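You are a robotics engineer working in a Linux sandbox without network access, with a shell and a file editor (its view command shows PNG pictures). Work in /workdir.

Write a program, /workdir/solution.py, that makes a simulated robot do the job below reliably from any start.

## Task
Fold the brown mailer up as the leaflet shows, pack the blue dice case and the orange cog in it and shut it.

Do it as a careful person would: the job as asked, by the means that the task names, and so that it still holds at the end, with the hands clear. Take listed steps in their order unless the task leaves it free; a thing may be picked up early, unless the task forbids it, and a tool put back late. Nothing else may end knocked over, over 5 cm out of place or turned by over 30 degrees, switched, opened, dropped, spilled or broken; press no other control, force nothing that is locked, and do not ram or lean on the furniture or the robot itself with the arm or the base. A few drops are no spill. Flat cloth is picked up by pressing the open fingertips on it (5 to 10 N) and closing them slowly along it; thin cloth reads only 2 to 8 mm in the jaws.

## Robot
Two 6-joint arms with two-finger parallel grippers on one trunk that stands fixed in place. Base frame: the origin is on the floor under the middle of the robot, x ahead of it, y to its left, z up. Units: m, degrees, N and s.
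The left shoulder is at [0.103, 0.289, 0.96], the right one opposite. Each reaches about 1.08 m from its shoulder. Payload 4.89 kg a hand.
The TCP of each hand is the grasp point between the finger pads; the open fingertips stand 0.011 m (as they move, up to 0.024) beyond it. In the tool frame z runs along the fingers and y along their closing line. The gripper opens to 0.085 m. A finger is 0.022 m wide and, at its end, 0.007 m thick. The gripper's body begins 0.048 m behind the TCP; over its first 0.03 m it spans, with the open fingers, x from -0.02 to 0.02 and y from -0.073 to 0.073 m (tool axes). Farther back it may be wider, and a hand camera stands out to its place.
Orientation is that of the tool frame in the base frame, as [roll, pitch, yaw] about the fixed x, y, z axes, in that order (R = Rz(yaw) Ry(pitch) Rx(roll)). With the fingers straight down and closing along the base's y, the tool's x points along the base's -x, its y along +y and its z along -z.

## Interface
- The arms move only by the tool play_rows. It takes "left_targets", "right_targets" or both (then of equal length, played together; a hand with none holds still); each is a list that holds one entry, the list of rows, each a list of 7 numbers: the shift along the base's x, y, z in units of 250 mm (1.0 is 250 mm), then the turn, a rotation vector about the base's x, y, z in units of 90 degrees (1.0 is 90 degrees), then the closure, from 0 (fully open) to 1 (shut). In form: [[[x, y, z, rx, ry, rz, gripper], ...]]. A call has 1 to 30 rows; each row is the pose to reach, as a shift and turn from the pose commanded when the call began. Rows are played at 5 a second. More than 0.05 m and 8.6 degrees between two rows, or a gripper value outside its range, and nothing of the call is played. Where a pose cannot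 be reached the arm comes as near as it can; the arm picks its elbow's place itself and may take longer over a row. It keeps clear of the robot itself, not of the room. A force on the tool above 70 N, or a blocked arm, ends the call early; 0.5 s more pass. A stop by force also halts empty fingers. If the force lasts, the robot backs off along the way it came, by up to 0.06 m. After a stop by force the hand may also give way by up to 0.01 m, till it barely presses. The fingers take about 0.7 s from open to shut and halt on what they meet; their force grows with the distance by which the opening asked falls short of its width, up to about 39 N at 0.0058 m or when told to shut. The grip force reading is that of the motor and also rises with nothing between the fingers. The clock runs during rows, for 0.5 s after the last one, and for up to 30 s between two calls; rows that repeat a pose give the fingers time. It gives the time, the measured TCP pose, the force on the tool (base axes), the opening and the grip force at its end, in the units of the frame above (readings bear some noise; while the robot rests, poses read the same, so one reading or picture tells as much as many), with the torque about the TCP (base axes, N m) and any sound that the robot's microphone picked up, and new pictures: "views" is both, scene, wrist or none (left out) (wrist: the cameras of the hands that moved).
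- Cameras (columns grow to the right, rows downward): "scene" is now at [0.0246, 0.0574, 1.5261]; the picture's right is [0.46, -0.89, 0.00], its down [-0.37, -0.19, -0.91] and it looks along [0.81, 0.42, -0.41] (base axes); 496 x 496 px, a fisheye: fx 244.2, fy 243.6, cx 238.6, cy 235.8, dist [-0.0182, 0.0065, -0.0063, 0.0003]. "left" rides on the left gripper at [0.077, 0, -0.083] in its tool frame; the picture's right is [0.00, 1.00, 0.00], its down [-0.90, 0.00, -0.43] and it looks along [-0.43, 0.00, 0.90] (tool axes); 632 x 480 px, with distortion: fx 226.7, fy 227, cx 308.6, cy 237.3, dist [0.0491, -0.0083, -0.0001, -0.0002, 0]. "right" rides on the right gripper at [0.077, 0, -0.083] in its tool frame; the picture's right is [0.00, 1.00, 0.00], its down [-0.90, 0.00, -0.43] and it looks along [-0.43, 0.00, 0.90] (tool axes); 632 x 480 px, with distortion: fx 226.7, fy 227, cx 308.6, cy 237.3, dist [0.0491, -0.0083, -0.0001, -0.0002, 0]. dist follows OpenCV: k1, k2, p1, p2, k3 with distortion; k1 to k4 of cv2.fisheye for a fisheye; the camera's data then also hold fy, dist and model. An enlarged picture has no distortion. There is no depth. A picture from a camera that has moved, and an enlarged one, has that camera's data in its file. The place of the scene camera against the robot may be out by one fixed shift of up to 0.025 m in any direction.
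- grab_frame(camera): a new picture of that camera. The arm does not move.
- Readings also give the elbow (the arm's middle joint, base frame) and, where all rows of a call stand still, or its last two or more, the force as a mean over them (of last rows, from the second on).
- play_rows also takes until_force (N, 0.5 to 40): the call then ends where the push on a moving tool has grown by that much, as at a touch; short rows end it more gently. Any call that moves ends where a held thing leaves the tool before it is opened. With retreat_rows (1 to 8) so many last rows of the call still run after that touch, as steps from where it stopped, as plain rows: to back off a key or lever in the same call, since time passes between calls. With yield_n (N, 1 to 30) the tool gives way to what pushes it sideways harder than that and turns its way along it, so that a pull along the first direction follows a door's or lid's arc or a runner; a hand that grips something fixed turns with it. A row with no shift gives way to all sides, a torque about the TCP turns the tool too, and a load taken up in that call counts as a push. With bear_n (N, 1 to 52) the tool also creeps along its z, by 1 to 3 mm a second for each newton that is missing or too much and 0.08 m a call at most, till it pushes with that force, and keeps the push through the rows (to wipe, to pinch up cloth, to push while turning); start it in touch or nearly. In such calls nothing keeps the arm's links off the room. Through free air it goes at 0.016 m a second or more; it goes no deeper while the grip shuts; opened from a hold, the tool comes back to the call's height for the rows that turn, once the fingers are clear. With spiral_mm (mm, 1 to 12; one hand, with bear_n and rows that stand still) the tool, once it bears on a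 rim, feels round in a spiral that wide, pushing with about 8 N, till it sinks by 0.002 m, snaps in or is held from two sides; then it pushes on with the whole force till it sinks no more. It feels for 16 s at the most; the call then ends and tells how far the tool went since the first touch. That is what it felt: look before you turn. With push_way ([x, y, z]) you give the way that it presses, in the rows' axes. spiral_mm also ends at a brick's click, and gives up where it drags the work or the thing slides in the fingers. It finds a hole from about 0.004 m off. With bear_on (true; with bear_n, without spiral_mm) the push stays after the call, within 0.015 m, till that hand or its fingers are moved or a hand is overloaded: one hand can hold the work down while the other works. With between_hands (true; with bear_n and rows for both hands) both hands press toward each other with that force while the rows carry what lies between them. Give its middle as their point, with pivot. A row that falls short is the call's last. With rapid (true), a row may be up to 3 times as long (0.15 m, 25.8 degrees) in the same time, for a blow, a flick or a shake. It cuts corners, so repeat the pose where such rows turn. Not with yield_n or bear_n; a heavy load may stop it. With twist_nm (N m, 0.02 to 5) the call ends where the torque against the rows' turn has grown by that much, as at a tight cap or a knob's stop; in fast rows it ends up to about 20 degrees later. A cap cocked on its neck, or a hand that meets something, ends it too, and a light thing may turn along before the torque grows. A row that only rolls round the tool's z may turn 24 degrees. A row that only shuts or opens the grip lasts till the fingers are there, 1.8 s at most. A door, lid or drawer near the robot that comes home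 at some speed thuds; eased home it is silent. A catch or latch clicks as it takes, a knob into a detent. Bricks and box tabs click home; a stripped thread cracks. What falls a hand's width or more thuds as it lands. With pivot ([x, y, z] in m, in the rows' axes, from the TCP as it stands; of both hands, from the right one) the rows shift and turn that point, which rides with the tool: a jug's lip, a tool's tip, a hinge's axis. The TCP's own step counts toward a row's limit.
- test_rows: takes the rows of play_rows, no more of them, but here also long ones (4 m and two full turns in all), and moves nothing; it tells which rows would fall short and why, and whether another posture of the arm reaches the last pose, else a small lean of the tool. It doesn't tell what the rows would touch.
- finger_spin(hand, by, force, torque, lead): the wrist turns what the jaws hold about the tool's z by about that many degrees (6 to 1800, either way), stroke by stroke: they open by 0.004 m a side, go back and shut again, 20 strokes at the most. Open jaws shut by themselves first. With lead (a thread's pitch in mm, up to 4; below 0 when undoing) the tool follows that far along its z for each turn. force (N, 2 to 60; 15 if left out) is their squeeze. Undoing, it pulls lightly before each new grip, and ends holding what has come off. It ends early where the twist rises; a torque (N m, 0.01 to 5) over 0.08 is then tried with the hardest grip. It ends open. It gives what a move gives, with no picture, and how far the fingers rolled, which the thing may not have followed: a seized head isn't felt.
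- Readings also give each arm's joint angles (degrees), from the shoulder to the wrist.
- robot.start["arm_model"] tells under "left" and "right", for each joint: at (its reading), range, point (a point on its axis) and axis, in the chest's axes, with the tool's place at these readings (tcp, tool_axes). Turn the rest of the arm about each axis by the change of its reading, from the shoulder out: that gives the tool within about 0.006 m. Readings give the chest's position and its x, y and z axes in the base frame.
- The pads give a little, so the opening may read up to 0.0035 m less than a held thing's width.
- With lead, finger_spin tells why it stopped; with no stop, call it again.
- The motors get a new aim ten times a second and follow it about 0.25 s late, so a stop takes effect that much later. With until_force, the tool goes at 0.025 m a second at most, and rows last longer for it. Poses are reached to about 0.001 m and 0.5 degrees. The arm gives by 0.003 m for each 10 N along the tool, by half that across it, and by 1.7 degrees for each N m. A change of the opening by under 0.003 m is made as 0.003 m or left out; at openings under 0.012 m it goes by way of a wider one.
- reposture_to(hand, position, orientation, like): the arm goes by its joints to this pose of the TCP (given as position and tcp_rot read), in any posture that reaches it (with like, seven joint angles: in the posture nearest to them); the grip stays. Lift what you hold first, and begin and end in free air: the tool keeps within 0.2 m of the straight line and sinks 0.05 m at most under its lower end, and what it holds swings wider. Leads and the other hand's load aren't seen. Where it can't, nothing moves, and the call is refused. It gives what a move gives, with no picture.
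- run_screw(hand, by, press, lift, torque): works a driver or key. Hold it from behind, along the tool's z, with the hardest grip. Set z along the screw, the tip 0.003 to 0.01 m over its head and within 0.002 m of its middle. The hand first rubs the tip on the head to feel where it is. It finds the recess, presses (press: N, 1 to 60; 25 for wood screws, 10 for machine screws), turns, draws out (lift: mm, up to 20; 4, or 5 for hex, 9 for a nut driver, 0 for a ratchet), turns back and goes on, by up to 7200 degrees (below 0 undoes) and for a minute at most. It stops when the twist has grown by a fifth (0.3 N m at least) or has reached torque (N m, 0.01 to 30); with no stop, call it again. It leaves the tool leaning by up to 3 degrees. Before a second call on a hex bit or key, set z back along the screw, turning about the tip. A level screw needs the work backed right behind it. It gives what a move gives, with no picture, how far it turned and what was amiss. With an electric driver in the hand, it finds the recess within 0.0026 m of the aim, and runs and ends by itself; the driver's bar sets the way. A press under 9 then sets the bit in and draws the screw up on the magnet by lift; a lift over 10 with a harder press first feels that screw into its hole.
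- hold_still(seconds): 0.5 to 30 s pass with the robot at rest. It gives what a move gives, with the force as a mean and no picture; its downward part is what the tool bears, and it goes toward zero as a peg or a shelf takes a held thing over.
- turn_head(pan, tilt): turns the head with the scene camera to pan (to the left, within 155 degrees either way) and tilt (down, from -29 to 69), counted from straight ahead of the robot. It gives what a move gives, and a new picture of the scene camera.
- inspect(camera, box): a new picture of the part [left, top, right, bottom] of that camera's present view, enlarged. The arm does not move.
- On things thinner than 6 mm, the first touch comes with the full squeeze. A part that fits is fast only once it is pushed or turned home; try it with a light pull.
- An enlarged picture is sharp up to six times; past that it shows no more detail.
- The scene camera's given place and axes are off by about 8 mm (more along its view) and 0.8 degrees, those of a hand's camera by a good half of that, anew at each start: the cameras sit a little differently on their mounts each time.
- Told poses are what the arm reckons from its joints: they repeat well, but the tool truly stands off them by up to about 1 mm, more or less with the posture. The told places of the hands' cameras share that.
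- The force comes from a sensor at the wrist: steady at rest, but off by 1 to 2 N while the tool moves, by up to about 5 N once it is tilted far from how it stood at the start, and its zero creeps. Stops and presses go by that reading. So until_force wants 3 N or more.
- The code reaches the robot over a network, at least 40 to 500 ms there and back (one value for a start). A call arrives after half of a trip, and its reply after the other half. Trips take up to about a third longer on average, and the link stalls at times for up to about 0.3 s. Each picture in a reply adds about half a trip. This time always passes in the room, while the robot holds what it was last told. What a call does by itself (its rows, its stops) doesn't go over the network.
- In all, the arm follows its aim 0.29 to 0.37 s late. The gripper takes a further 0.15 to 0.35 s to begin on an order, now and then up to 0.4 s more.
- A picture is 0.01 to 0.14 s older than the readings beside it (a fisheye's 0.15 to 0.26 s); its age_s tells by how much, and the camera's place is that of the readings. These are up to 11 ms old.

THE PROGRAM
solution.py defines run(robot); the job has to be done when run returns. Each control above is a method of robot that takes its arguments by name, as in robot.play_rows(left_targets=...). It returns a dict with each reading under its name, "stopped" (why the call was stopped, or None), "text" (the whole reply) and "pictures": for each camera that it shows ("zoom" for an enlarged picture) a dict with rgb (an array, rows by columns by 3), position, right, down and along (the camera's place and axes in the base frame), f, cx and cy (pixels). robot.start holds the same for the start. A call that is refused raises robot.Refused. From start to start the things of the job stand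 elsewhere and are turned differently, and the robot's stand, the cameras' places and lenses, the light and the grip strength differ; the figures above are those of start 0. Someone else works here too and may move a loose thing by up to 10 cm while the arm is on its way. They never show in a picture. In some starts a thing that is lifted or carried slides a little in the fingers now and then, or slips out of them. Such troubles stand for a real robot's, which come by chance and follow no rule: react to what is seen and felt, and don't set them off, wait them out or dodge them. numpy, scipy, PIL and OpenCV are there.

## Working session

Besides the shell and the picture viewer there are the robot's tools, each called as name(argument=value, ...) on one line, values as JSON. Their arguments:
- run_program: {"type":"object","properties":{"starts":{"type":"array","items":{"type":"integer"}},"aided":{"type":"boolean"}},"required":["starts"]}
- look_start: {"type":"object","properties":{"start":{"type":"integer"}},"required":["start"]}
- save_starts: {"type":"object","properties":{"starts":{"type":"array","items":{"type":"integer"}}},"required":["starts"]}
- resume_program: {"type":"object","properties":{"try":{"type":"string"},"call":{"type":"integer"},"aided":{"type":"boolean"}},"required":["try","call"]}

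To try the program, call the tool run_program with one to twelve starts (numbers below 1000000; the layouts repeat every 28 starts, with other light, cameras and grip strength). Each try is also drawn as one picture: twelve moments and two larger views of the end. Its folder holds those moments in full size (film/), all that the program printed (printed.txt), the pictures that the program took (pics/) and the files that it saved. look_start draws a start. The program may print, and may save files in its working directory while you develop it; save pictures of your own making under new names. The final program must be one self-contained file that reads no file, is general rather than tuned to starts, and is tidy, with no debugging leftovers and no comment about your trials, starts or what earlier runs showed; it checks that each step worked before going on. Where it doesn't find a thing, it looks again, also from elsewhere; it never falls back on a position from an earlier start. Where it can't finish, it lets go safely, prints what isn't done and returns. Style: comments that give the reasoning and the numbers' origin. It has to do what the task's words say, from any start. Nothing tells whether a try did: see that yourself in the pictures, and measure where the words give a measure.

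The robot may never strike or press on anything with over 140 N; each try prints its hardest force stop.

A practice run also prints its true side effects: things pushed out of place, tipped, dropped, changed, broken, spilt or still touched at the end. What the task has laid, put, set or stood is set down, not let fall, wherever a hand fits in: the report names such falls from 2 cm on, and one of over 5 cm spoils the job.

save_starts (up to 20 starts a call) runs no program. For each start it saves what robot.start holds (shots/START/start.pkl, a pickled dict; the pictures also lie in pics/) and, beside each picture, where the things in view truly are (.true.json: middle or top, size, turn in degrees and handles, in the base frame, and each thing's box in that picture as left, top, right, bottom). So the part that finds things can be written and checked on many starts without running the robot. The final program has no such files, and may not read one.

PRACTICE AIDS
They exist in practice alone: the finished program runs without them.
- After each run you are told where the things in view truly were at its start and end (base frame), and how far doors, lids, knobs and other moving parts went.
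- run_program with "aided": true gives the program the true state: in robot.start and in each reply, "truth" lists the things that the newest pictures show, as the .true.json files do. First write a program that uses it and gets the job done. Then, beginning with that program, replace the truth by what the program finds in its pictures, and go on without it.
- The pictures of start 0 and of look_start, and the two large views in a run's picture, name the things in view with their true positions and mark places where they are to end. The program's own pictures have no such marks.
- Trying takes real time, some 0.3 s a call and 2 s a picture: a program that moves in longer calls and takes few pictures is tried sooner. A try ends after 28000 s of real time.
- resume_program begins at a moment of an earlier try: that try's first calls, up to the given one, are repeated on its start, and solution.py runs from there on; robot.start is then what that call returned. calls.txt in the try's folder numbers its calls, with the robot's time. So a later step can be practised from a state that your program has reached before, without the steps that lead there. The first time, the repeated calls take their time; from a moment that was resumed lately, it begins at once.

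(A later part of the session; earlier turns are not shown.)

```bash
cd /workdir; ls; cat mk.sh; wc -l src/*; cat src/a_core.py
```

```text
__pycache__
cam.py
flt.sh
lib.py
mk.sh
model.py
mont.py
notes
old
ph1.py
ph2.py
pics
runs
shots
solution.py
src
start0
sur.py
t.py
t2.py
#!/bin/bash
# ./mk.sh            final program;   ./mk.sh dev [extra.py]   with the logging wrapper
cd /workdir; cat src/a_core.py src/b_vision.py src/c_rig.py src/d_fold.py src/e_shut.py > solution.py
if [ "$1" = dev ]; then cat src/dev.py $2 >> solution.py; fi
python3 -m py_compile solution.py
  293 src/a_core.py
  247 src/b_vision.py
  361 src/c_rig.py
  323 src/d_fold.py
   76 src/dev.py
  249 src/e_shut.py
 1549 total
"""Fold a die-cut mailer, pack a dice case and a cog in it, and shut it.

Lengths are in mm, angles in degrees, forces in N. Most moves are written in the
mailer's frame: the origin lies on the table under the middle of its floor, X runs
along the long walls, Y from the front wall to the lid, Z up. The mailer is first
turned with its front wall to the robot, so that X is the robot's right and each
hand has one end of it to itself.

Three facts shape the folding:
- 3 mm card cannot be picked off the table. So the long walls are started at the
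  table's edge, and the side strips by tipping the mailer up.
- A crease keeps only about 0.6 of the angle it was bent to, a little more after
  some seconds under load. What has to stand upright is bent to about 160 degrees.
- The mailer weighs next to nothing, so one hand holds it while the other folds.
"""
import re

import cv2
import numpy as np
from scipy.spatial.transform import Rotation

# ---------------------------------------------------------------- the things

TABLE_HEIGHT = 740.0    # a standard table; good enough to look, then set by touch

# The mailer's measures, taken from enlarged pictures of the flat blank.
CARD = 3.0              # thickness; a crease turns about the card's middle
WALL_Y = 54.0           # creases of the front and the back wall
WALL_HEIGHT = 63.0
EAR_X = 90.0            # creases of the four ears
SIDE_X = 93.0           # creases of the side strips (outer wall, top, inner wall)
WING_X = 82.0           # creases of the lid's wings
LID_LENGTH = 104.4
TUCK_LENGTH = 56.0
NOTCH = (138.0, 55.5)   # the hollow corner between an ear and a side strip

STRIP_OUTLINE = [(145, -55.5), (156, -55.5), (157, -51), (223.5, -48), (223.5, -38),
                 (227, -36), (227, -20), (223.5, -18), (223.5, 18), (227, 20), (227, 36),
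                 (223.5, 38), (223.5, 48), (157, 51)]
HALF_OUTLINE = ([(12, -116.7), (90, -116.7), (91, -114), (113, -112.5), (138, -99.5),
                 (138, -55.5)] + STRIP_OUTLINE +
                [(156, 55.5), (138, 55.5), (138, 99.5), (113, 112.5), (104, 125), (118, 137),
                 (127, 148), (135.5, 163), (135.5, 195), (82, 213.5), (77, 221.4), (77, 258),
                 (74.5, 267), (68, 274.5), (58, 277.3), (0, 277.3)])


class Trouble(Exception):
    """A step did not work."""


# ------------------------------------------------------------------ geometry

def sin(degrees):
    return np.sin(np.radians(degrees))


def cos(degrees):
    return np.cos(np.radians(degrees))


def wrap(angle, period=360):
    return (angle + period / 2) % period - period / 2


def about(axis, angle):
    return Rotation.from_euler(axis, angle, degrees=True)


def vec(*values):
    return np.array(values, float)


class Pose:
    """A frame: its origin and its turn. Calling it maps points out of it."""

    def __init__(self, origin=(0, 0, 0), turn=None):
        self.origin = np.array(origin, float)
        self.turn = Rotation.identity() if turn is None else turn

    def __call__(self, points):
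        return np.asarray(points, float) @ self.turn.as_matrix().T + self.origin

    def __mul__(self, other):
        return Pose(self(other.origin), self.turn * other.turn)

    def inv(self):
        return Pose(-self.turn.inv().apply(self.origin), self.turn.inv())

    @property
    def yaw(self):
        x, y, _ = self.turn.apply([1, 0, 0])
        return np.degrees(np.arctan2(y, x))

    def near(self, other, distance, angle):
        return (np.linalg.norm(self.origin - other.origin) < distance
                and abs(wrap(self.yaw - other.yaw)) < angle)


def level(x, y, yaw=0.0, z=0.0):
    return Pose((x, y, z), about('z', yaw))


# --------------------------------------------------------------- the grippers

HANDS = ('left', 'right')
OTHER = {'left': 'right', 'right': 'left'}
SIDE = {'left': -1, 'right': 1}     # the sign of X at a hand's end of the mailer
OPEN = 85.0
FINGER_HALF_WIDTH = 11.0
FINGER_THICKNESS = 7.5
ARM_GIVE = 0.45                     # mm that the loaded arm gives for each N
FRONT = -90                         # the azimuth that points to the robot


def tip_length(gap):
    """From the TCP to the fingertips, which swing on 57.5 mm links: 11 mm open, 24 shut."""
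    return np.sqrt(57.5 ** 2 - (37 - (OPEN - gap) / 2) ** 2) - 33


def lean(azimuth=0, angle=0, camera=FRONT):
    """Fingers down with the hand's camera toward `camera`, then leaned toward `azimuth`."""
    down = about('z', camera) * about('x', 180)
    axis = vec(-sin(azimuth), cos(azimuth), 0)
    return Rotation.from_rotvec(np.radians(angle) * axis) * down


def lean_by(side, outward, back, camera=FRONT):
    """A lean given in its two parts for the right hand, and mirrored for the left."""
    azimuth = np.degrees(np.arctan2(back, side * outward))
    return lean(azimuth, np.hypot(outward, back), FRONT + side * (camera - FRONT))


def bulge(turn, direction):
    """How far the shut fingertips stand out from their middle in a direction."""
    x, y, _ = np.abs(turn.inv().apply(direction))
    return FINGER_HALF_WIDTH * x + FINGER_THICKNESS * y


DOWN = lean()


class To:
    """A waypoint: the point between the fingertips, the tool's turn and the opening.

    What is left out stays as it was. With `by`, a point of the fingers (tool axes,
    from the tips' middle) goes to the place instead.
    """

    def __init__(self, tip=None, turn=None, gap=None, by=None):
        self.tip = None if tip is None else np.array(tip, float)
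        self.turn = turn
        self.gap = gap
        if by is not None:
            self.tip -= turn.apply(by)

    def shifted(self, x, y, z):
        return To(self.tip + (x, y, z), self.turn, self.gap)

    def after(self, last):
        return To(last.tip if self.tip is None else self.tip,
                  last.turn if self.turn is None else self.turn,
                  last.gap if self.gap is None else self.gap)

    def toward(self, goal, share):
        swing = (goal.turn * self.turn.inv()).as_rotvec()
        return To(self.tip + (goal.tip - self.tip) * share,
                  Rotation.from_rotvec(swing * share) * self.turn,
                  self.gap + (goal.gap - self.gap) * share)


def pause(seconds):
    """Waypoints that stand still; rows are played five a second."""
    return [To()] * round(seconds * 5)


class Arms:
    """Moves the fingertips along waypoints that are given in `frame`."""

    MAX_ROWS = 30
    MAX_TURN = 7.0      # a row may turn 8.6 degrees

    def __init__(self, robot):
        self.robot = robot
        self.reply = robot.start
        self.frame = Pose()
        self.heard = ''
        self.aim = {hand: self.measured(hand) for hand in HANDS}
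        self.gap = {hand: min(OPEN, self.width(hand)) for hand in HANDS}

    def measured(self, hand):
        turn = Rotation.from_euler('xyz', self.reply[hand + '_tcp_rot'], degrees=True)
        return Pose(np.array(self.reply[hand + '_position']) * 1000, turn)

    def width(self, hand):
        return self.reply[hand + '_grip_width'] * 1000

    def force(self, hand):
        return self.frame.turn.inv().apply(self.reply[hand + '_contact_force'])

    def _as_waypoint(self, hand, tcp):
        pose = self.frame.inv() * tcp
        return To(pose((0, 0, tip_length(self.gap[hand]))), pose.turn, self.gap[hand])

    def at(self, hand):
        """Where the fingertips are."""
        return self._as_waypoint(hand, self.measured(hand))

    def aimed_at(self, hand):
        """Where the fingertips were last sent."""
        return self._as_waypoint(hand, self.aim[hand])

    def wait(self, seconds):
        self.reply = self.robot.hold_still(seconds=seconds)

    def go(self, hand, way, **options):
        return self.go_both({hand: way}, **options)

    def go_both(self, ways, step=30, carrying=False, **options):
        """Play the ways together. Returns 'touch' or 'slip' if that ended them early."""
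        rows = self._rows(ways, step)
        while rows:
            stop, played = self._play(rows[:self.MAX_ROWS], options)
            # A flap that springs out from between the open jaws also counts as lost.
            if stop == 'touch' or (stop == 'slip' and carrying):
                return stop
            rows = rows[played:]
        return None

    def bear_down(self, hand, force):
        """Press straight down, and keep pressing till the hand is moved."""
        self.go(hand, pause(1.4), bear_n=force, push_way=[0, 0, -1], bear_on=True)

    def come_free(self, hand, way, **options):
        """Leave a hold. The aim, only guessed under load, is known again in free air."""
        self.go(hand, way, **options)
        self.aim[hand] = self.measured(hand)

    def _rows(self, ways, step):
        """Cut the ways into rows of at most `step` mm: {hand: (TCP pose, opening)} each."""
        rows = []
        now = {hand: self.aimed_at(hand) for hand in ways}
        for i in range(max(map(len, ways.values()))):
            goal = {hand: (way[i] if i < len(way) else To()).after(now[hand])
                    for hand, way in ways.items()}
            need = [np.linalg.norm(goal[hand].tip - now[hand].tip) / step for hand in ways]
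            need += [np.degrees((goal[hand].turn * now[hand].turn.inv()).magnitude())
                     / self.MAX_TURN for hand in ways]
            count = max(1, int(np.ceil(max(need) - 1e-6)))
            for k in range(1, count + 1):
                row = {}
                for hand in ways:
                    to = now[hand].toward(goal[hand], k / count)
                    tcp = to.tip - to.turn.apply([0, 0, tip_length(to.gap)])
                    row[hand] = (self.frame * Pose(tcp, to.turn), to.gap)
                rows.append(row)
            now = goal
        return rows

    def _play(self, rows, options):
        """One call of play_rows. Returns why it stopped and how many rows are done."""
        targets = {}
        for hand in rows[0]:
            start = self.aim[hand]
            targets[hand + '_targets'] = [[
                [*((pose.origin - start.origin) / 250).tolist(),
                 *((pose.turn * start.turn.inv()).as_rotvec() / (np.pi / 2)).tolist(),
                 float(np.clip(1 - gap / OPEN, 0, 1))]
                for pose, gap in (row[hand] for row in rows)]]
        self.reply = self.robot.play_rows(**targets, **options)
        text, stopped = self.reply['text'], self.reply['stopped']
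        self.heard += ' '.join(re.findall(r'heard:(.*)', text))

        stop_row = re.search(r'stopped in row (\d+)', text)
        played = int(stop_row.group(1)) if stopped and stop_row else len(rows)
        for hand, (pose, gap) in rows[played - 1].items():
            self.aim[hand], self.gap[hand] = pose, gap
            now, load = self.measured(hand), np.array(self.reply[hand + '_contact_force'])
            if stopped:
                self.aim[hand] = now
            elif 'bear_n' in options:
                self.aim[hand] = Pose(now.origin - ARM_GIVE * load, now.turn)
            elif np.linalg.norm(now.origin - pose.origin) > 15 + ARM_GIVE * np.linalg.norm(load):
                self.aim[hand] = now
                raise Trouble(f'the {hand} hand does not reach its place')
        if not stopped:
            return None, played
        if 'held thing' in text:
            return 'slip', max(1, played - 1)
        if 'until_force' in options and 'as much as was asked' in text:
            return 'touch', played
        raise Trouble(f'a move was stopped: {stopped}')
```

```bash
cd /workdir; cat src/b_vision.py
```

```text
# -------------------------------------------------------------------- seeing

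class View:
    """A picture with its camera. `bias` maps true places to where the camera puts them."""

    def __init__(self, picture, bias=None):
        self.picture = picture
        self.bias = bias or Pose()
        self.eye = self.bias.inv()(np.array(picture['position']) * 1000)
        self.rgb = picture['rgb'].astype(np.float32) + 4    # keeps black out of the logarithm
        # Light and colour cast vary, so colours are taken against the white table,
        # which makes up the brightest part of every picture.
        pixels = self.rgb[::4, ::4].reshape(-1, 3)
        grey = pixels.min(axis=1)
        self.rgb /= np.median(pixels[grey >= np.percentile(grey, 80)], axis=0)

    def pixels(self, points):
        camera = self.picture
        ray = self.bias(points) / 1000 - camera['position']
        x, y, z = (ray @ np.array(camera[axis]) for axis in ('right', 'down', 'along'))
        k = camera.get('dist')
        if camera.get('model') == 'fisheye':
            radius = np.maximum(np.hypot(x, y), 1e-9)
            angle = np.arctan2(radius, z)
            scale = angle * np.polyval([*k[::-1], 1], angle ** 2) / radius
            u, v = x * scale, y * scale
        else:
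            u, v = x / np.maximum(z, 1e-3), y / np.maximum(z, 1e-3)
            if k is not None:
                r2 = np.minimum(u * u + v * v, 4)    # past the picture the polynomial folds back
                scale = np.polyval([k[4], k[1], k[0], 1], r2)
                u, v = (u * scale + 2 * k[2] * u * v + k[3] * (r2 + 2 * u * u),
                        v * scale + 2 * k[3] * u * v + k[2] * (r2 + 2 * v * v))
        return (u * camera['f'] + camera['cx'],
                v * camera.get('fy', camera['f']) + camera['cy'])

    def colours(self, grid):
        """The colours at a two-dimensional array of points; black outside the picture."""
        u, v = (np.clip(a, -9, 9999).astype(np.float32) for a in self.pixels(grid))
        return cv2.remap(self.rgb, u, v, cv2.INTER_LINEAR, borderValue=(0.02, 0.02, 0.02))


def plane(xs, ys, z):
    """A level grid of points; rows run along y and columns along x."""
    x, y = np.meshgrid(xs, ys)
    return np.stack([x, y, np.full(x.shape, float(z))], axis=-1)


def ratio(colours, one, other):
    return np.log(colours[..., 'rgb'.index(one)] / colours[..., 'rgb'.index(other)])


# Against the table, log(red / blue) is 0.36 for the card and -0.84 for the dice case;
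# log(red / green) is 0.14 for the card and 0.63 for the cog. The limits lie between.
# The brightness limits keep out the black grippers and the dark floor.

def is_table(colours):
    return (np.abs(ratio(colours, 'r', 'b')) < 0.18) & (colours[..., 1] > 0.5)


def is_card(colours):
    return ((ratio(colours, 'r', 'b') > 0.2) & (ratio(colours, 'r', 'g') < 0.4)
            & (colours[..., 0] > 0.3))


def is_blue(colours):
    return (ratio(colours, 'r', 'b') < -0.5) & (colours[..., 2] > 0.22)


def is_orange(colours):
    return (ratio(colours, 'r', 'g') > 0.42) & (colours[..., 0] > 0.3)


class Thing:
    def __init__(self, name, length, width, height, has_colour):
        self.name = name
        self.length, self.width, self.height = length, width, height
        self.has_colour = has_colour
        self.round = length == width


CASE = Thing('the blue dice case', 58, 40, 18, is_blue)
COG = Thing('the orange cog', 51, 51, 17, is_orange)


def edges(line, height, side=1):
    """Samples of an upright face of the mailer, every 4 mm: x, y, outward normal, height.

    The line runs counter-clockwise at the right end; side = -1 mirrors it.
    """
    samples = []
    for a, b in zip(np.array(line[:-1], float), np.array(line[1:], float)):
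        length = np.linalg.norm(b - a)
        along = (b - a) / length
        for distance in np.arange(4, length - 3.9, 4):      # corners are blurred
            samples.append([*(a + along * distance), along[1], -along[0], height])
    return np.array(samples) * (side, 1, side, 1, 1)


def both_ends(line, height):
    return np.vstack([edges(line, height, side) for side in (-1, 1)])


FLAT_BLANK = both_ends(HALF_OUTLINE, CARD)


def raised_mailer(rolled=()):
    """The edges that show against the table once the long walls stand."""
    parts = [edges([(-88, -55.5), (88, -55.5)], 64.2)]
    for hand in HANDS:
        if hand in rolled:
            parts.append(edges([(94.5, -52), (94.5, 52)], 66.2, SIDE[hand]))
        else:
            parts.append(edges(STRIP_OUTLINE, CARD, SIDE[hand]))
    return np.vstack(parts)


def silhouette(model, eye):
    """A face that is turned to the eye ends at its foot, any other at its top."""
    normals = np.c_[model[:, 2:4], np.zeros(len(model))]
    facing = np.sum((eye[:2] - model[:, :2]) * model[:, 2:4], axis=1) > 0
    return np.c_[model[:, :2], np.where(facing, 0, model[:, 4])], normals


def search_mailer(view, model, guess, reach, turns):
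    """Try all places within `reach` of a guess, at the given turns, for the pose that has
    card just inside the model's edges and table just outside."""
    cell, half = 4, 76      # the blank reaches 290 mm from the middle of its floor
    points, normals = silhouette(model, guess.inv()(view.eye))
    span = np.arange(-(reach // cell) - half, reach // cell + half + 1) * cell
    layers = []
    for height, chosen in ((0, points[:, 2] <= CARD), (points[:, 2].max(), points[:, 2] > CARD)):
        if chosen.any():
            colours = view.colours(guess(plane(span, span, height)))
            layers.append((is_card(colours).astype(np.float32) - is_table(colours), chosen))
    best_score, best = -np.inf, guess
    for turn in turns:
        score = 0
        for evidence, chosen in layers:
            pattern = np.zeros((2 * half + 1, 2 * half + 1), np.float32)
            for depth in (-9, -5, 5, 9):
                spots = about('z', turn).apply(points[chosen] + depth * normals[chosen])
                column, row = (np.rint(spots[:, :2] / cell).astype(int) + half).T
                np.add.at(pattern, (row, column), -np.sign(depth))
            score = score + cv2.matchTemplate(evidence, pattern, cv2.TM_CCORR)
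        _, top, _, (column, row) = cv2.minMaxLoc(score)
        if top > best_score:
            best_score, best = top, guess * level(span[column + half], span[row + half], turn)
    return best


def edge_offsets(view, pose, points, normals, reach):
    """How far outward of each point the card gives way to table; NaN where it doesn't."""
    cell, band = 0.5, 8     # each side of an edge is judged over 4 mm
    along = np.arange(-reach - cell * band, reach + cell * band, cell) + cell / 2
    colours = view.colours(pose(points[:, None] + normals[:, None] * along[:, None]))
    sums = np.pad(np.cumsum(colours, axis=1), ((0, 0), (1, 0), (0, 0)))
    means = (sums[:, band:] - sums[:, :-band]) / band
    inside, outside = means[:, :-band], means[:, band:]
    # Red minus blue is nil on the table, in shadow too, and mixes linearly across an edge.
    drop = (inside[..., 0] - inside[..., 2]) - (outside[..., 0] - outside[..., 2])
    best = np.argmax(drop * (is_card(inside) & is_table(outside)), axis=1)
    rows = np.arange(len(points))
    found = is_card(inside[rows, best]) & is_table(outside[rows, best])
    return np.where(found, best * cell - reach, np.nan)


def fit_mailer(view, model, pose, may_tilt=False):
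    """Draw the model onto the edges in the picture. Returns None if too few agree."""
    free = list(range(6)) if may_tilt else [0, 1, 5]
    for reach, tolerance in ((14, 6), (10, 3), (6, 1.5), (4, 1), (4, 1)):
        eye = pose.inv()(view.eye)
        points, normals = silhouette(model, eye)
        offsets = edge_offsets(view, pose, points, normals, reach)
        seen = ~np.isnan(offsets)
        points, normals, offsets = points[seen], normals[seen], offsets[seen]
        # A point that rises is seen to shift away from the eye.
        rays = points - eye
        effect = np.c_[normals[:, :2], -np.sum(normals * rays, axis=1) / rays[:, 2]]
        system = np.c_[effect, np.cross(points, effect) / 100][:, free]
        change = np.zeros(len(free))
        for _ in range(6):
            weights = 1 / (1 + ((offsets - system @ change) / tolerance) ** 2)
            weighted = system.T * weights
            change = np.linalg.solve(weighted @ system + 0.01 * np.eye(len(free)),
                                     weighted @ offsets)
        move = np.zeros(6)
        move[free] = change
        pose = pose * Pose(move[:3], Rotation.from_rotvec(move[3:] / 100))
    # A hand may hide much, but what is left has to fix both X and Y.
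    agreeing = normals[np.abs(offsets - system @ change) < 1.5]
    share = np.sum(agreeing[:, :2] ** 2, axis=0) / np.sum(model[:, 2:4] ** 2, axis=0)
    return pose if share.min() > 0.25 else None


def find_table(view, height):
    """The table's frame: origin on its front edge, X to the robot's right, Y across it."""
    xs, ys = np.arange(200.0, 750), np.arange(-280.0, 281, 8)
    white = is_table(view.colours(plane(xs, ys, height))).astype(np.uint8)
    white = cv2.morphologyEx(white, cv2.MORPH_OPEN, np.ones((1, 15), np.uint8))
    rows = white.any(axis=1)
    if rows.sum() < 15:
        return None
    first, ys = xs[white.argmax(axis=1)][rows], ys[rows]
    # Where the blank overhangs, the white begins later: the edge is the foremost line.
    slope, x = 0.0, np.percentile(first, 25)
    for tolerance in (12, 5, 3):
        on_line = np.abs(first - x - slope * ys) < tolerance
        if on_line.sum() < 10:
            return None
        slope, x = np.polyfit(ys[on_line], first[on_line], 1)
    return level(x, 0, FRONT - np.degrees(np.arctan(slope)), height)


def find_thing(view, thing, frame, xs, ys, base=0.0):
    """The pose of a thing (X along its length) that rests `base` high in a part of `frame`."""
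    top = base + thing.height
    colours = view.colours(frame(plane(xs, ys, top)))
    cell = xs[1] - xs[0]
    mask = cv2.morphologyEx(thing.has_colour(colours).astype(np.uint8), cv2.MORPH_CLOSE,
                            np.ones((3, 3), np.uint8))
    ground = is_table(colours) | is_card(colours)
    eye = frame.inv()(view.eye)
    best_error, best = 0.8, None
    for contour in cv2.findContours(mask, cv2.RETR_EXTERNAL, cv2.CHAIN_APPROX_SIMPLE)[0]:
        hull = cv2.convexHull(contour)
        if cv2.contourArea(hull) * cell ** 2 < 0.25 * thing.length * thing.width:
            continue
        blob = cv2.fillConvexPoly(np.zeros_like(mask), hull, 1)
        ring = cv2.dilate(blob, np.ones((2 * int(12 / cell) + 1,) * 2, np.uint8)) > blob
        if ground[ring].mean() < 0.3:       # not on the table: an arm's cap, the next bench
            continue
        # The outline also holds the sides that face the eye. The footprint is what it has
        # in common when cast on the level of the top and on that of the base.
        upper = hull[:, 0] * cell + (xs[0], ys[0])
        lower = eye[:2] + (upper - eye[:2]) * (eye[2] - base) / (eye[2] - top)
        area, print_ = cv2.intersectConvexConvex(upper.astype(np.float32),
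                                                 lower.astype(np.float32))
        if area <= 0:
            continue
        (x, y), (a, b), angle = cv2.minAreaRect(print_)
        error = abs(np.log(max(a, b) / thing.length)) + abs(np.log(min(a, b) / thing.width))
        if error < best_error:
            best_error, best = error, frame * level(x, y, angle if a > b else angle + 90, base)
    return best
```

```bash
cd /workdir; cat src/c_rig.py
```

```text
# ------------------------------------------------------- arms and eyes together

class Rig(Arms):
    """The arms with the cameras. `frame` is the mailer's, `table` the table's.

    The head stays still after the first look. The flat blank then serves as a
    calibration target, after which the head's camera is good to about 1 mm.
    """

    def __init__(self, robot):
        super().__init__(robot)
        self.frame = self.table = level(450, 0, FRONT, TABLE_HEIGHT)    # till they are seen
        self.bias = Pose()
        self.rolled = set()         # the ends whose side wall is locked
        self.wide = robot.turn_head(pan=0, tilt=50)['pictures']['scene']

    def base_to(self, pose, tip, turn, gap):
        """A waypoint that is given in another frame."""
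        local = self.frame.inv() * pose
        return To(local(tip), local.turn * turn, gap)

    def stand_aside(self, hands=HANDS):
        """Up and out to the shoulders' line, where the arms hide nothing of the work."""
        ways = {}
        for hand in hands:
            now = self.aimed_at(hand)
            ways[hand] = [now.shifted(0, 0, max(0, 110 - now.tip[2])),
                          self.base_to(level(0, 0, FRONT, TABLE_HEIGHT),
                                       (SIDE[hand] * 460, 450, 290), DOWN, now.gap)]
        self.go_both(ways, step=45)

    def head_view(self, corners):
        """An enlarged picture from the head that holds these points."""
        u, v = View(self.wide, self.bias).pixels(corners.reshape(-1, 3))
        rows, columns, _ = self.wide['rgb'].shape
        box = [max(0, u.min()), max(0, v.min()), min(columns, u.max()), min(rows, v.max())]
        reply = self.robot.inspect(camera='scene', box=[int(b) for b in box])
        return View(reply['pictures']['zoom'], self.bias)

    def table_view(self):
        return self.head_view(self.table(plane((-620, 0, 620), (-140, 620), 0)))

    def mailer_view(self, reach=290):
        return self.head_view(self.frame(plane((-reach, reach), (-reach, reach), 0)))

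    def hand_view(self, hand):
        self.wait(0.5)      # a picture is a little older than its readings
        return View(self.robot.grab_frame(camera=hand)['pictures'][hand])

    def locate(self, model, holder=None):
        """Set `frame` to where the mailer is now; it slides easily, and may have been moved."""
        pose = fit_mailer(self.mailer_view(290 if model is FLAT_BLANK else 240), model, self.frame)
        if pose is None:
            self.stand_aside([hand for hand in HANDS if hand != holder])
            view = self.mailer_view(400)
            pose = search_mailer(view, model, self.frame, 140, range(-40, 41, 4))
            pose = fit_mailer(view, model, pose)
        if pose is None:
            raise Trouble('the mailer is not to be seen')
        self.frame = pose

    def locate_raised(self, holder=None):
        self.locate(raised_mailer(self.rolled), holder)

    def has_left(self, points):
        """Whether table shows where a flap was, given points on the flap as it was."""
        colours = self.mailer_view().colours(self.frame(points))
        return is_table(colours).sum() > is_card(colours).sum()

    def can_reach(self, ways):
        targets = {}
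        for hand, to in ways.items():
            tcp = self.frame * Pose(to.tip - to.turn.apply([0, 0, tip_length(to.gap)]), to.turn)
            start = self.aim[hand]
            targets[hand + '_targets'] = [[[
                *((tcp.origin - start.origin) / 250).tolist(),
                *((tcp.turn * start.turn.inv()).as_rotvec() / (np.pi / 2)).tolist(), 1.0]]]
        return 'fall short' not in self.robot.test_rows(**targets)['text']


def attempts(count, failure):
    """Yields so many times, then gives up."""
    yield from range(count)
    raise Trouble(failure)


# ---------------------------------------------------------- finding the blank

def look_down(rig):
    """The blank and the table as a hand's camera sees them from above the table's edge.

    From there the edge is a clean line; the head also sees the table's front face.
    """
    across = rig.table.inv()(rig.frame.origin)[0]
    hand = 'right' if across > 0 else 'left'
    rig.go(hand, [rig.base_to(rig.table, (across, 140, 330), DOWN, 0)], step=45)
    view = rig.hand_view(hand)
    blank = fit_mailer(view, FLAT_BLANK,
                       search_mailer(view, FLAT_BLANK, rig.frame, 140, range(-40, 41, 4)))
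    return blank, find_table(view, rig.table.origin[2])


def calibrate_head(rig, blank):
    """Take the error out of the head's camera, given where the flat blank truly lies."""
    rig.frame = blank
    view = rig.mailer_view(330)
    seen = fit_mailer(view, FLAT_BLANK, search_mailer(view, FLAT_BLANK, blank, 60, [0]), True)
    if seen is None:
        return False
    rig.bias = rig.bias * seen * blank.inv()
    return True


def survey(rig):
    """Find the table and the blank: roughly with the head, then with a hand's camera."""
    for attempt in attempts(3, 'the flat mailer is not to be seen'):
        rig.stand_aside()
        rig.bias = Pose()
        view = rig.head_view(level(0, 0, FRONT, TABLE_HEIGHT)(
            plane((-560 - 60 * attempt, 0, 560 + 60 * attempt), (230, 1150), 0)))
        rig.table = find_table(view, TABLE_HEIGHT) or rig.table
        rig.frame = search_mailer(view, FLAT_BLANK, rig.table * level(0, 260), 340,
                                  range(0, 360, 4))
        blank, table = look_down(rig)
        if blank and table and calibrate_head(rig, blank):
            rig.table = table
            rig.stand_aside()
            return


# ------------------------------------------------------- carrying the two things

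GRIP_HEIGHT = 7.0   # of the fingertips over a thing's base: the pads cover its upper 11 mm
GRIP_LEAN = 10      # toward the camera; in the box this keeps the hand off the upright lid
SQUEEZE = 6.0       # asked opening below the width; 5.8 mm gives the full force


def seek(rig, thing):
    """Find a thing on the table: with the head, else with the hands from several places."""
    xs, ys = np.arange(-700.0, 700, 2), np.arange(-10.0, 700, 2)
    pose = find_thing(rig.table_view(), thing, rig.table, xs, ys)
    if pose is None:
        rig.stand_aside()
        pose = find_thing(rig.table_view(), thing, rig.table, xs, ys)
    for across in (400, 130):
        for hand in HANDS:
            if pose is None:
                spot = (SIDE[hand] * across, 190, 320)
                rig.go(hand, [rig.base_to(rig.table, spot, DOWN, OPEN)], step=45)
                pose = find_thing(rig.hand_view(hand), thing, rig.table, xs, ys)
                rig.stand_aside([hand])
    if pose is None:
        raise Trouble(f'{thing.name} is not to be seen')
    return pose


def grip_pose(rig, thing, pose):
    """The frame of a grip, in which the jaws close along X and the camera is toward -Y."""
    swing = 0 if thing.round else wrap(pose.yaw - rig.table.yaw + 90, 180)
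    return Pose(pose.origin, about('z', rig.table.yaw + swing))


def holding(rig, hand, thing):
    """The pads give, so a held thing reads up to 3.5 mm narrow; empty jaws read 6 less."""
    return thing.width - 4.8 < rig.width(hand) < thing.width + 4


def pick(rig, thing):
    """Take a thing off the table. Returns the hand that holds it."""
    span = np.arange(-170.0, 170)
    turn = lean(FRONT, GRIP_LEAN)
    for _ in attempts(5, f'{thing.name} could not be picked up'):
        grip = grip_pose(rig, thing, seek(rig, thing))
        hand = 'right' if rig.table.inv()(grip.origin)[0] > 0 else 'left'
        # Look again from just above, till the thing is seen right under the hand.
        for _ in range(4):
            over = rig.base_to(grip, (0, -10, 75), turn, OPEN)
            rig.go(hand, [over.shifted(0, 0, 40), over], step=45)
            pose = find_thing(rig.hand_view(hand), thing, grip, span, span)
            if pose is None:
                break
            before, grip = grip, grip_pose(rig, thing, pose)
            if grip.near(before, 15, 15):
                break
        if pose is not None:
            down = rig.base_to(grip, (0, 0, GRIP_HEIGHT), turn, OPEN)
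            rig.go(hand, [down.shifted(0, 0, 30)])
            if not rig.go(hand, [down], step=5, until_force=8):
                rig.go(hand, [To(gap=thing.width - SQUEEZE)] + pause(0.8))
                if holding(rig, hand, thing):
                    return hand
        let_go(rig, hand, OPEN)
        rig.stand_aside([hand])


def let_go(rig, hand, gap, rise=90):
    """Open the jaws and go straight up."""
    rig.go(hand, [To(gap=gap)] + pause(0.8))
    rig.go(hand, [rig.aimed_at(hand).shifted(0, 0, rise)])


def carry(rig, hand, thing, way):
    """Returns whether the thing is still in the jaws afterwards."""
    return not rig.go(hand, way, step=25, carrying=True) and holding(rig, hand, thing)


def set_down(rig, hand, place):
    """Lower by feel, since the thing may have slid in the jaws. False if it lands too high."""
    rig.go(hand, [place.shifted(0, 0, -8)], step=3, until_force=5, carrying=True)
    return rig.at(hand).tip[2] < place.tip[2] + 10


def clear_space(rig):
    """Put the two things out where neither the blank nor a leaning hand will come."""
    for _ in attempts(8, 'no room could be made for the folding'):
        rig.locate(FLAT_BLANK)
        outline = (rig.table.inv() * rig.frame)(silhouette(FLAT_BLANK, np.zeros(3))[0])
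        # A hand that leans 50 degrees at a strip's end is low out to 380 mm.
        limit = {side: max(410, (side * outline[:, 0]).max() + 30) for side in (-1, 1)}
        places = {thing: rig.table.inv()(seek(rig, thing).origin) for thing in (CASE, COG)}
        sides = {thing: 1 if place[0] > 0 else -1 for thing, place in places.items()}
        in_way = [thing for thing in places if abs(places[thing][0]) < limit[sides[thing]]]
        if not in_way:
            return
        thing = in_way[0]
        other = places[COG if thing is CASE else CASE]
        across = sides[thing] * (limit[sides[thing]] + 35)
        depth = next(y for y in (230, 90, 370) if np.hypot(other[0] - across, other[1] - y) > 130)
        hand = pick(rig, thing)
        place = rig.base_to(rig.table, (across, depth, GRIP_HEIGHT), lean(FRONT, GRIP_LEAN), None)
        # It stays low, but has to pass over the other thing if that is on its side.
        lift = 28 if sides[CASE] == sides[COG] else 12
        if carry(rig, hand, thing, [rig.aimed_at(hand).shifted(0, 0, lift),
                                    place.shifted(0, 0, lift)]):
            set_down(rig, hand, place)
        let_go(rig, hand, OPEN)
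        rig.stand_aside([hand])


# ---------------------------------------------------------- turning the blank

DIAGONAL = np.degrees(np.arctan2(NOTCH[1], NOTCH[0]))
MAX_SKEW = 90 - DIAGONAL    # of the line between the hands; a half turn then takes two grips
AT_EDGE = 57.0      # from the table's edge to the floor's middle: the front wall overhangs
WORK_DEPTH = 117.0  # the same once the long walls stand: everything rests on the table


def turning_spot(rig, angle):
    """Near the table's edge, so that the lid sweeps no farther in than 440 mm, but with
    both fingertips over the table."""
    return rig.table * level(0, np.interp(abs(angle), (0, 90, 180), (156, 172, 205)), angle)


def notch_tips(rig, slant, swing):
    """For each hand, a function (clearance, z) that puts its tip in a notch of the blank.

    slant = 1 or -1 chooses the diagonal. The tips are square to the blank, and turned
    so that the wrists stay near their middle while the blank turns by `swing`.
    """
    angle = wrap(rig.frame.yaw - rig.table.yaw)
    turn = lean(camera=FRONT - 90 * round((angle + swing / 2) / 90))
    size = vec(bulge(turn, (1, 0, 0)), bulge(turn, (0, 1, 0)))
    right_end = np.sign(cos(angle + slant * DIAGONAL))

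    def tip(signs):
        return lambda clearance, z: To((*signs * (NOTCH + size + clearance), z), turn, 0)

    return {hand: tip(SIDE[hand] * right_end * vec(1, slant)) for hand in HANDS}


def slide_blank(rig, tips, path, clearance):
    """Catch the blank between two fingertips in opposite notches, and move it along.

    Pressing on it would slip, but this holds it by its shape, and also centres it.
    """
    def both(*spots, **options):
        return rig.go_both({hand: [tips[hand](*spot) for spot in spots] for hand in HANDS},
                           **options)

    both((clearance, 60), (clearance, 9))
    touch = {}
    for hand in HANDS:
        if rig.go(hand, [tips[hand](clearance, -9)], step=3, until_force=5):
            touch[hand] = rig.at(hand).tip[2]
    if not touch:
        raise Trouble('the table is not felt beside the blank')
    # The tips brush the table, so that they can't ride up on the card. One that is out
    # past the table's edge stays just above it.
    table = min(touch.values())
    depth = {hand: min(touch.get(hand, np.inf), table + 1.5) - 0.6 for hand in HANDS}
    grip = {hand: tips[hand](-0.5, depth[hand]) for hand in HANDS}
    rig.go_both({hand: [tips[hand](clearance, depth[hand]), grip[hand]] for hand in HANDS}, step=6)
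    rig.go_both({hand: [rig.base_to(pose, grip[hand].tip, grip[hand].turn, 0) for pose in path]
                 for hand in HANDS}, step=20)
    rig.frame = path[-1]
    rig.go_both({hand: [tips[hand](5, depth[hand]), tips[hand](8, 60)] for hand in HANDS})
    rig.stand_aside()
    return np.mean(list(depth.values())) + 0.6


def turn_once(rig, clearance):
    """One grip's worth of turning toward the robot. Returns the height of the touch."""
    angle = wrap(rig.frame.yaw - rig.table.yaw)
    way = -1 if angle > 0 else 1
    choices = []
    for slant in (1, -1):
        skew = wrap(angle + slant * DIAGONAL, 180)
        if abs(skew) < MAX_SKEW + 4:
            swing = way * np.clip(MAX_SKEW - way * skew, 0, abs(angle))
            choices.append((-round(abs(swing)), abs(skew), slant, swing))
    for _, _, slant, swing in sorted(choices):
        tips = notch_tips(rig, slant, swing)
        if rig.can_reach({hand: tips[hand](clearance + 8, 60) for hand in HANDS}):
            break
    else:
        raise Trouble('the blank is out of reach')
    rig.go_both({hand: [tips[hand](clearance, 110), tips[hand](clearance, 60)] for hand in HANDS},
                step=45)
    expected = rig.frame
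    rig.locate(FLAT_BLANK)
    if not rig.frame.near(expected, 8, 3):      # it was moved while the hands came
        rig.stand_aside()
        return None
    path = [turning_spot(rig, angle + swing * share)
            for share in np.linspace(0, 1, 2 + int(abs(swing) / 6))]
    return slide_blank(rig, tips, path, clearance)


def square_up(rig):
    """Turn the blank with its front wall to the robot, and measure camera and edge on it."""
    for attempt in attempts(7, 'the blank could not be turned'):
        touch = turn_once(rig, 17 if attempt == 0 else 11)
        placed = rig.frame
        rig.locate(FLAT_BLANK)
        if (touch is None or not placed.near(turning_spot(rig, 0), 1, 0.5)
                or not rig.frame.near(placed, 12, 2.5)):
            continue
        # The fingertips have just told where the blank and the table's top truly are.
        placed = placed * level(0, 0, z=touch)
        rig.table = rig.table * level(0, 0, z=touch)
        rig.frame = placed
        seen, table = look_down(rig)
        if seen and table and seen.near(placed, 15, 2.5) and calibrate_head(rig, placed):
            rig.table = placed * seen.inv() * table
            rig.stand_aside()
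            return
        rig.stand_aside()


def push_to_edge(rig, depth):
    """Slide the flat blank out till the front wall's crease lies over the table's edge."""
    goal = rig.table * level(0, depth)
    for _ in attempts(3, 'the blank could not be slid to the edge'):
        rig.locate(FLAT_BLANK)
        if rig.frame.near(goal, 3, 1):
            return
        tips = notch_tips(rig, 1, 0)
        rig.go_both({hand: [tips[hand](9, 110)] for hand in HANDS}, step=45)
        slide_blank(rig, tips, [goal], 9)
```

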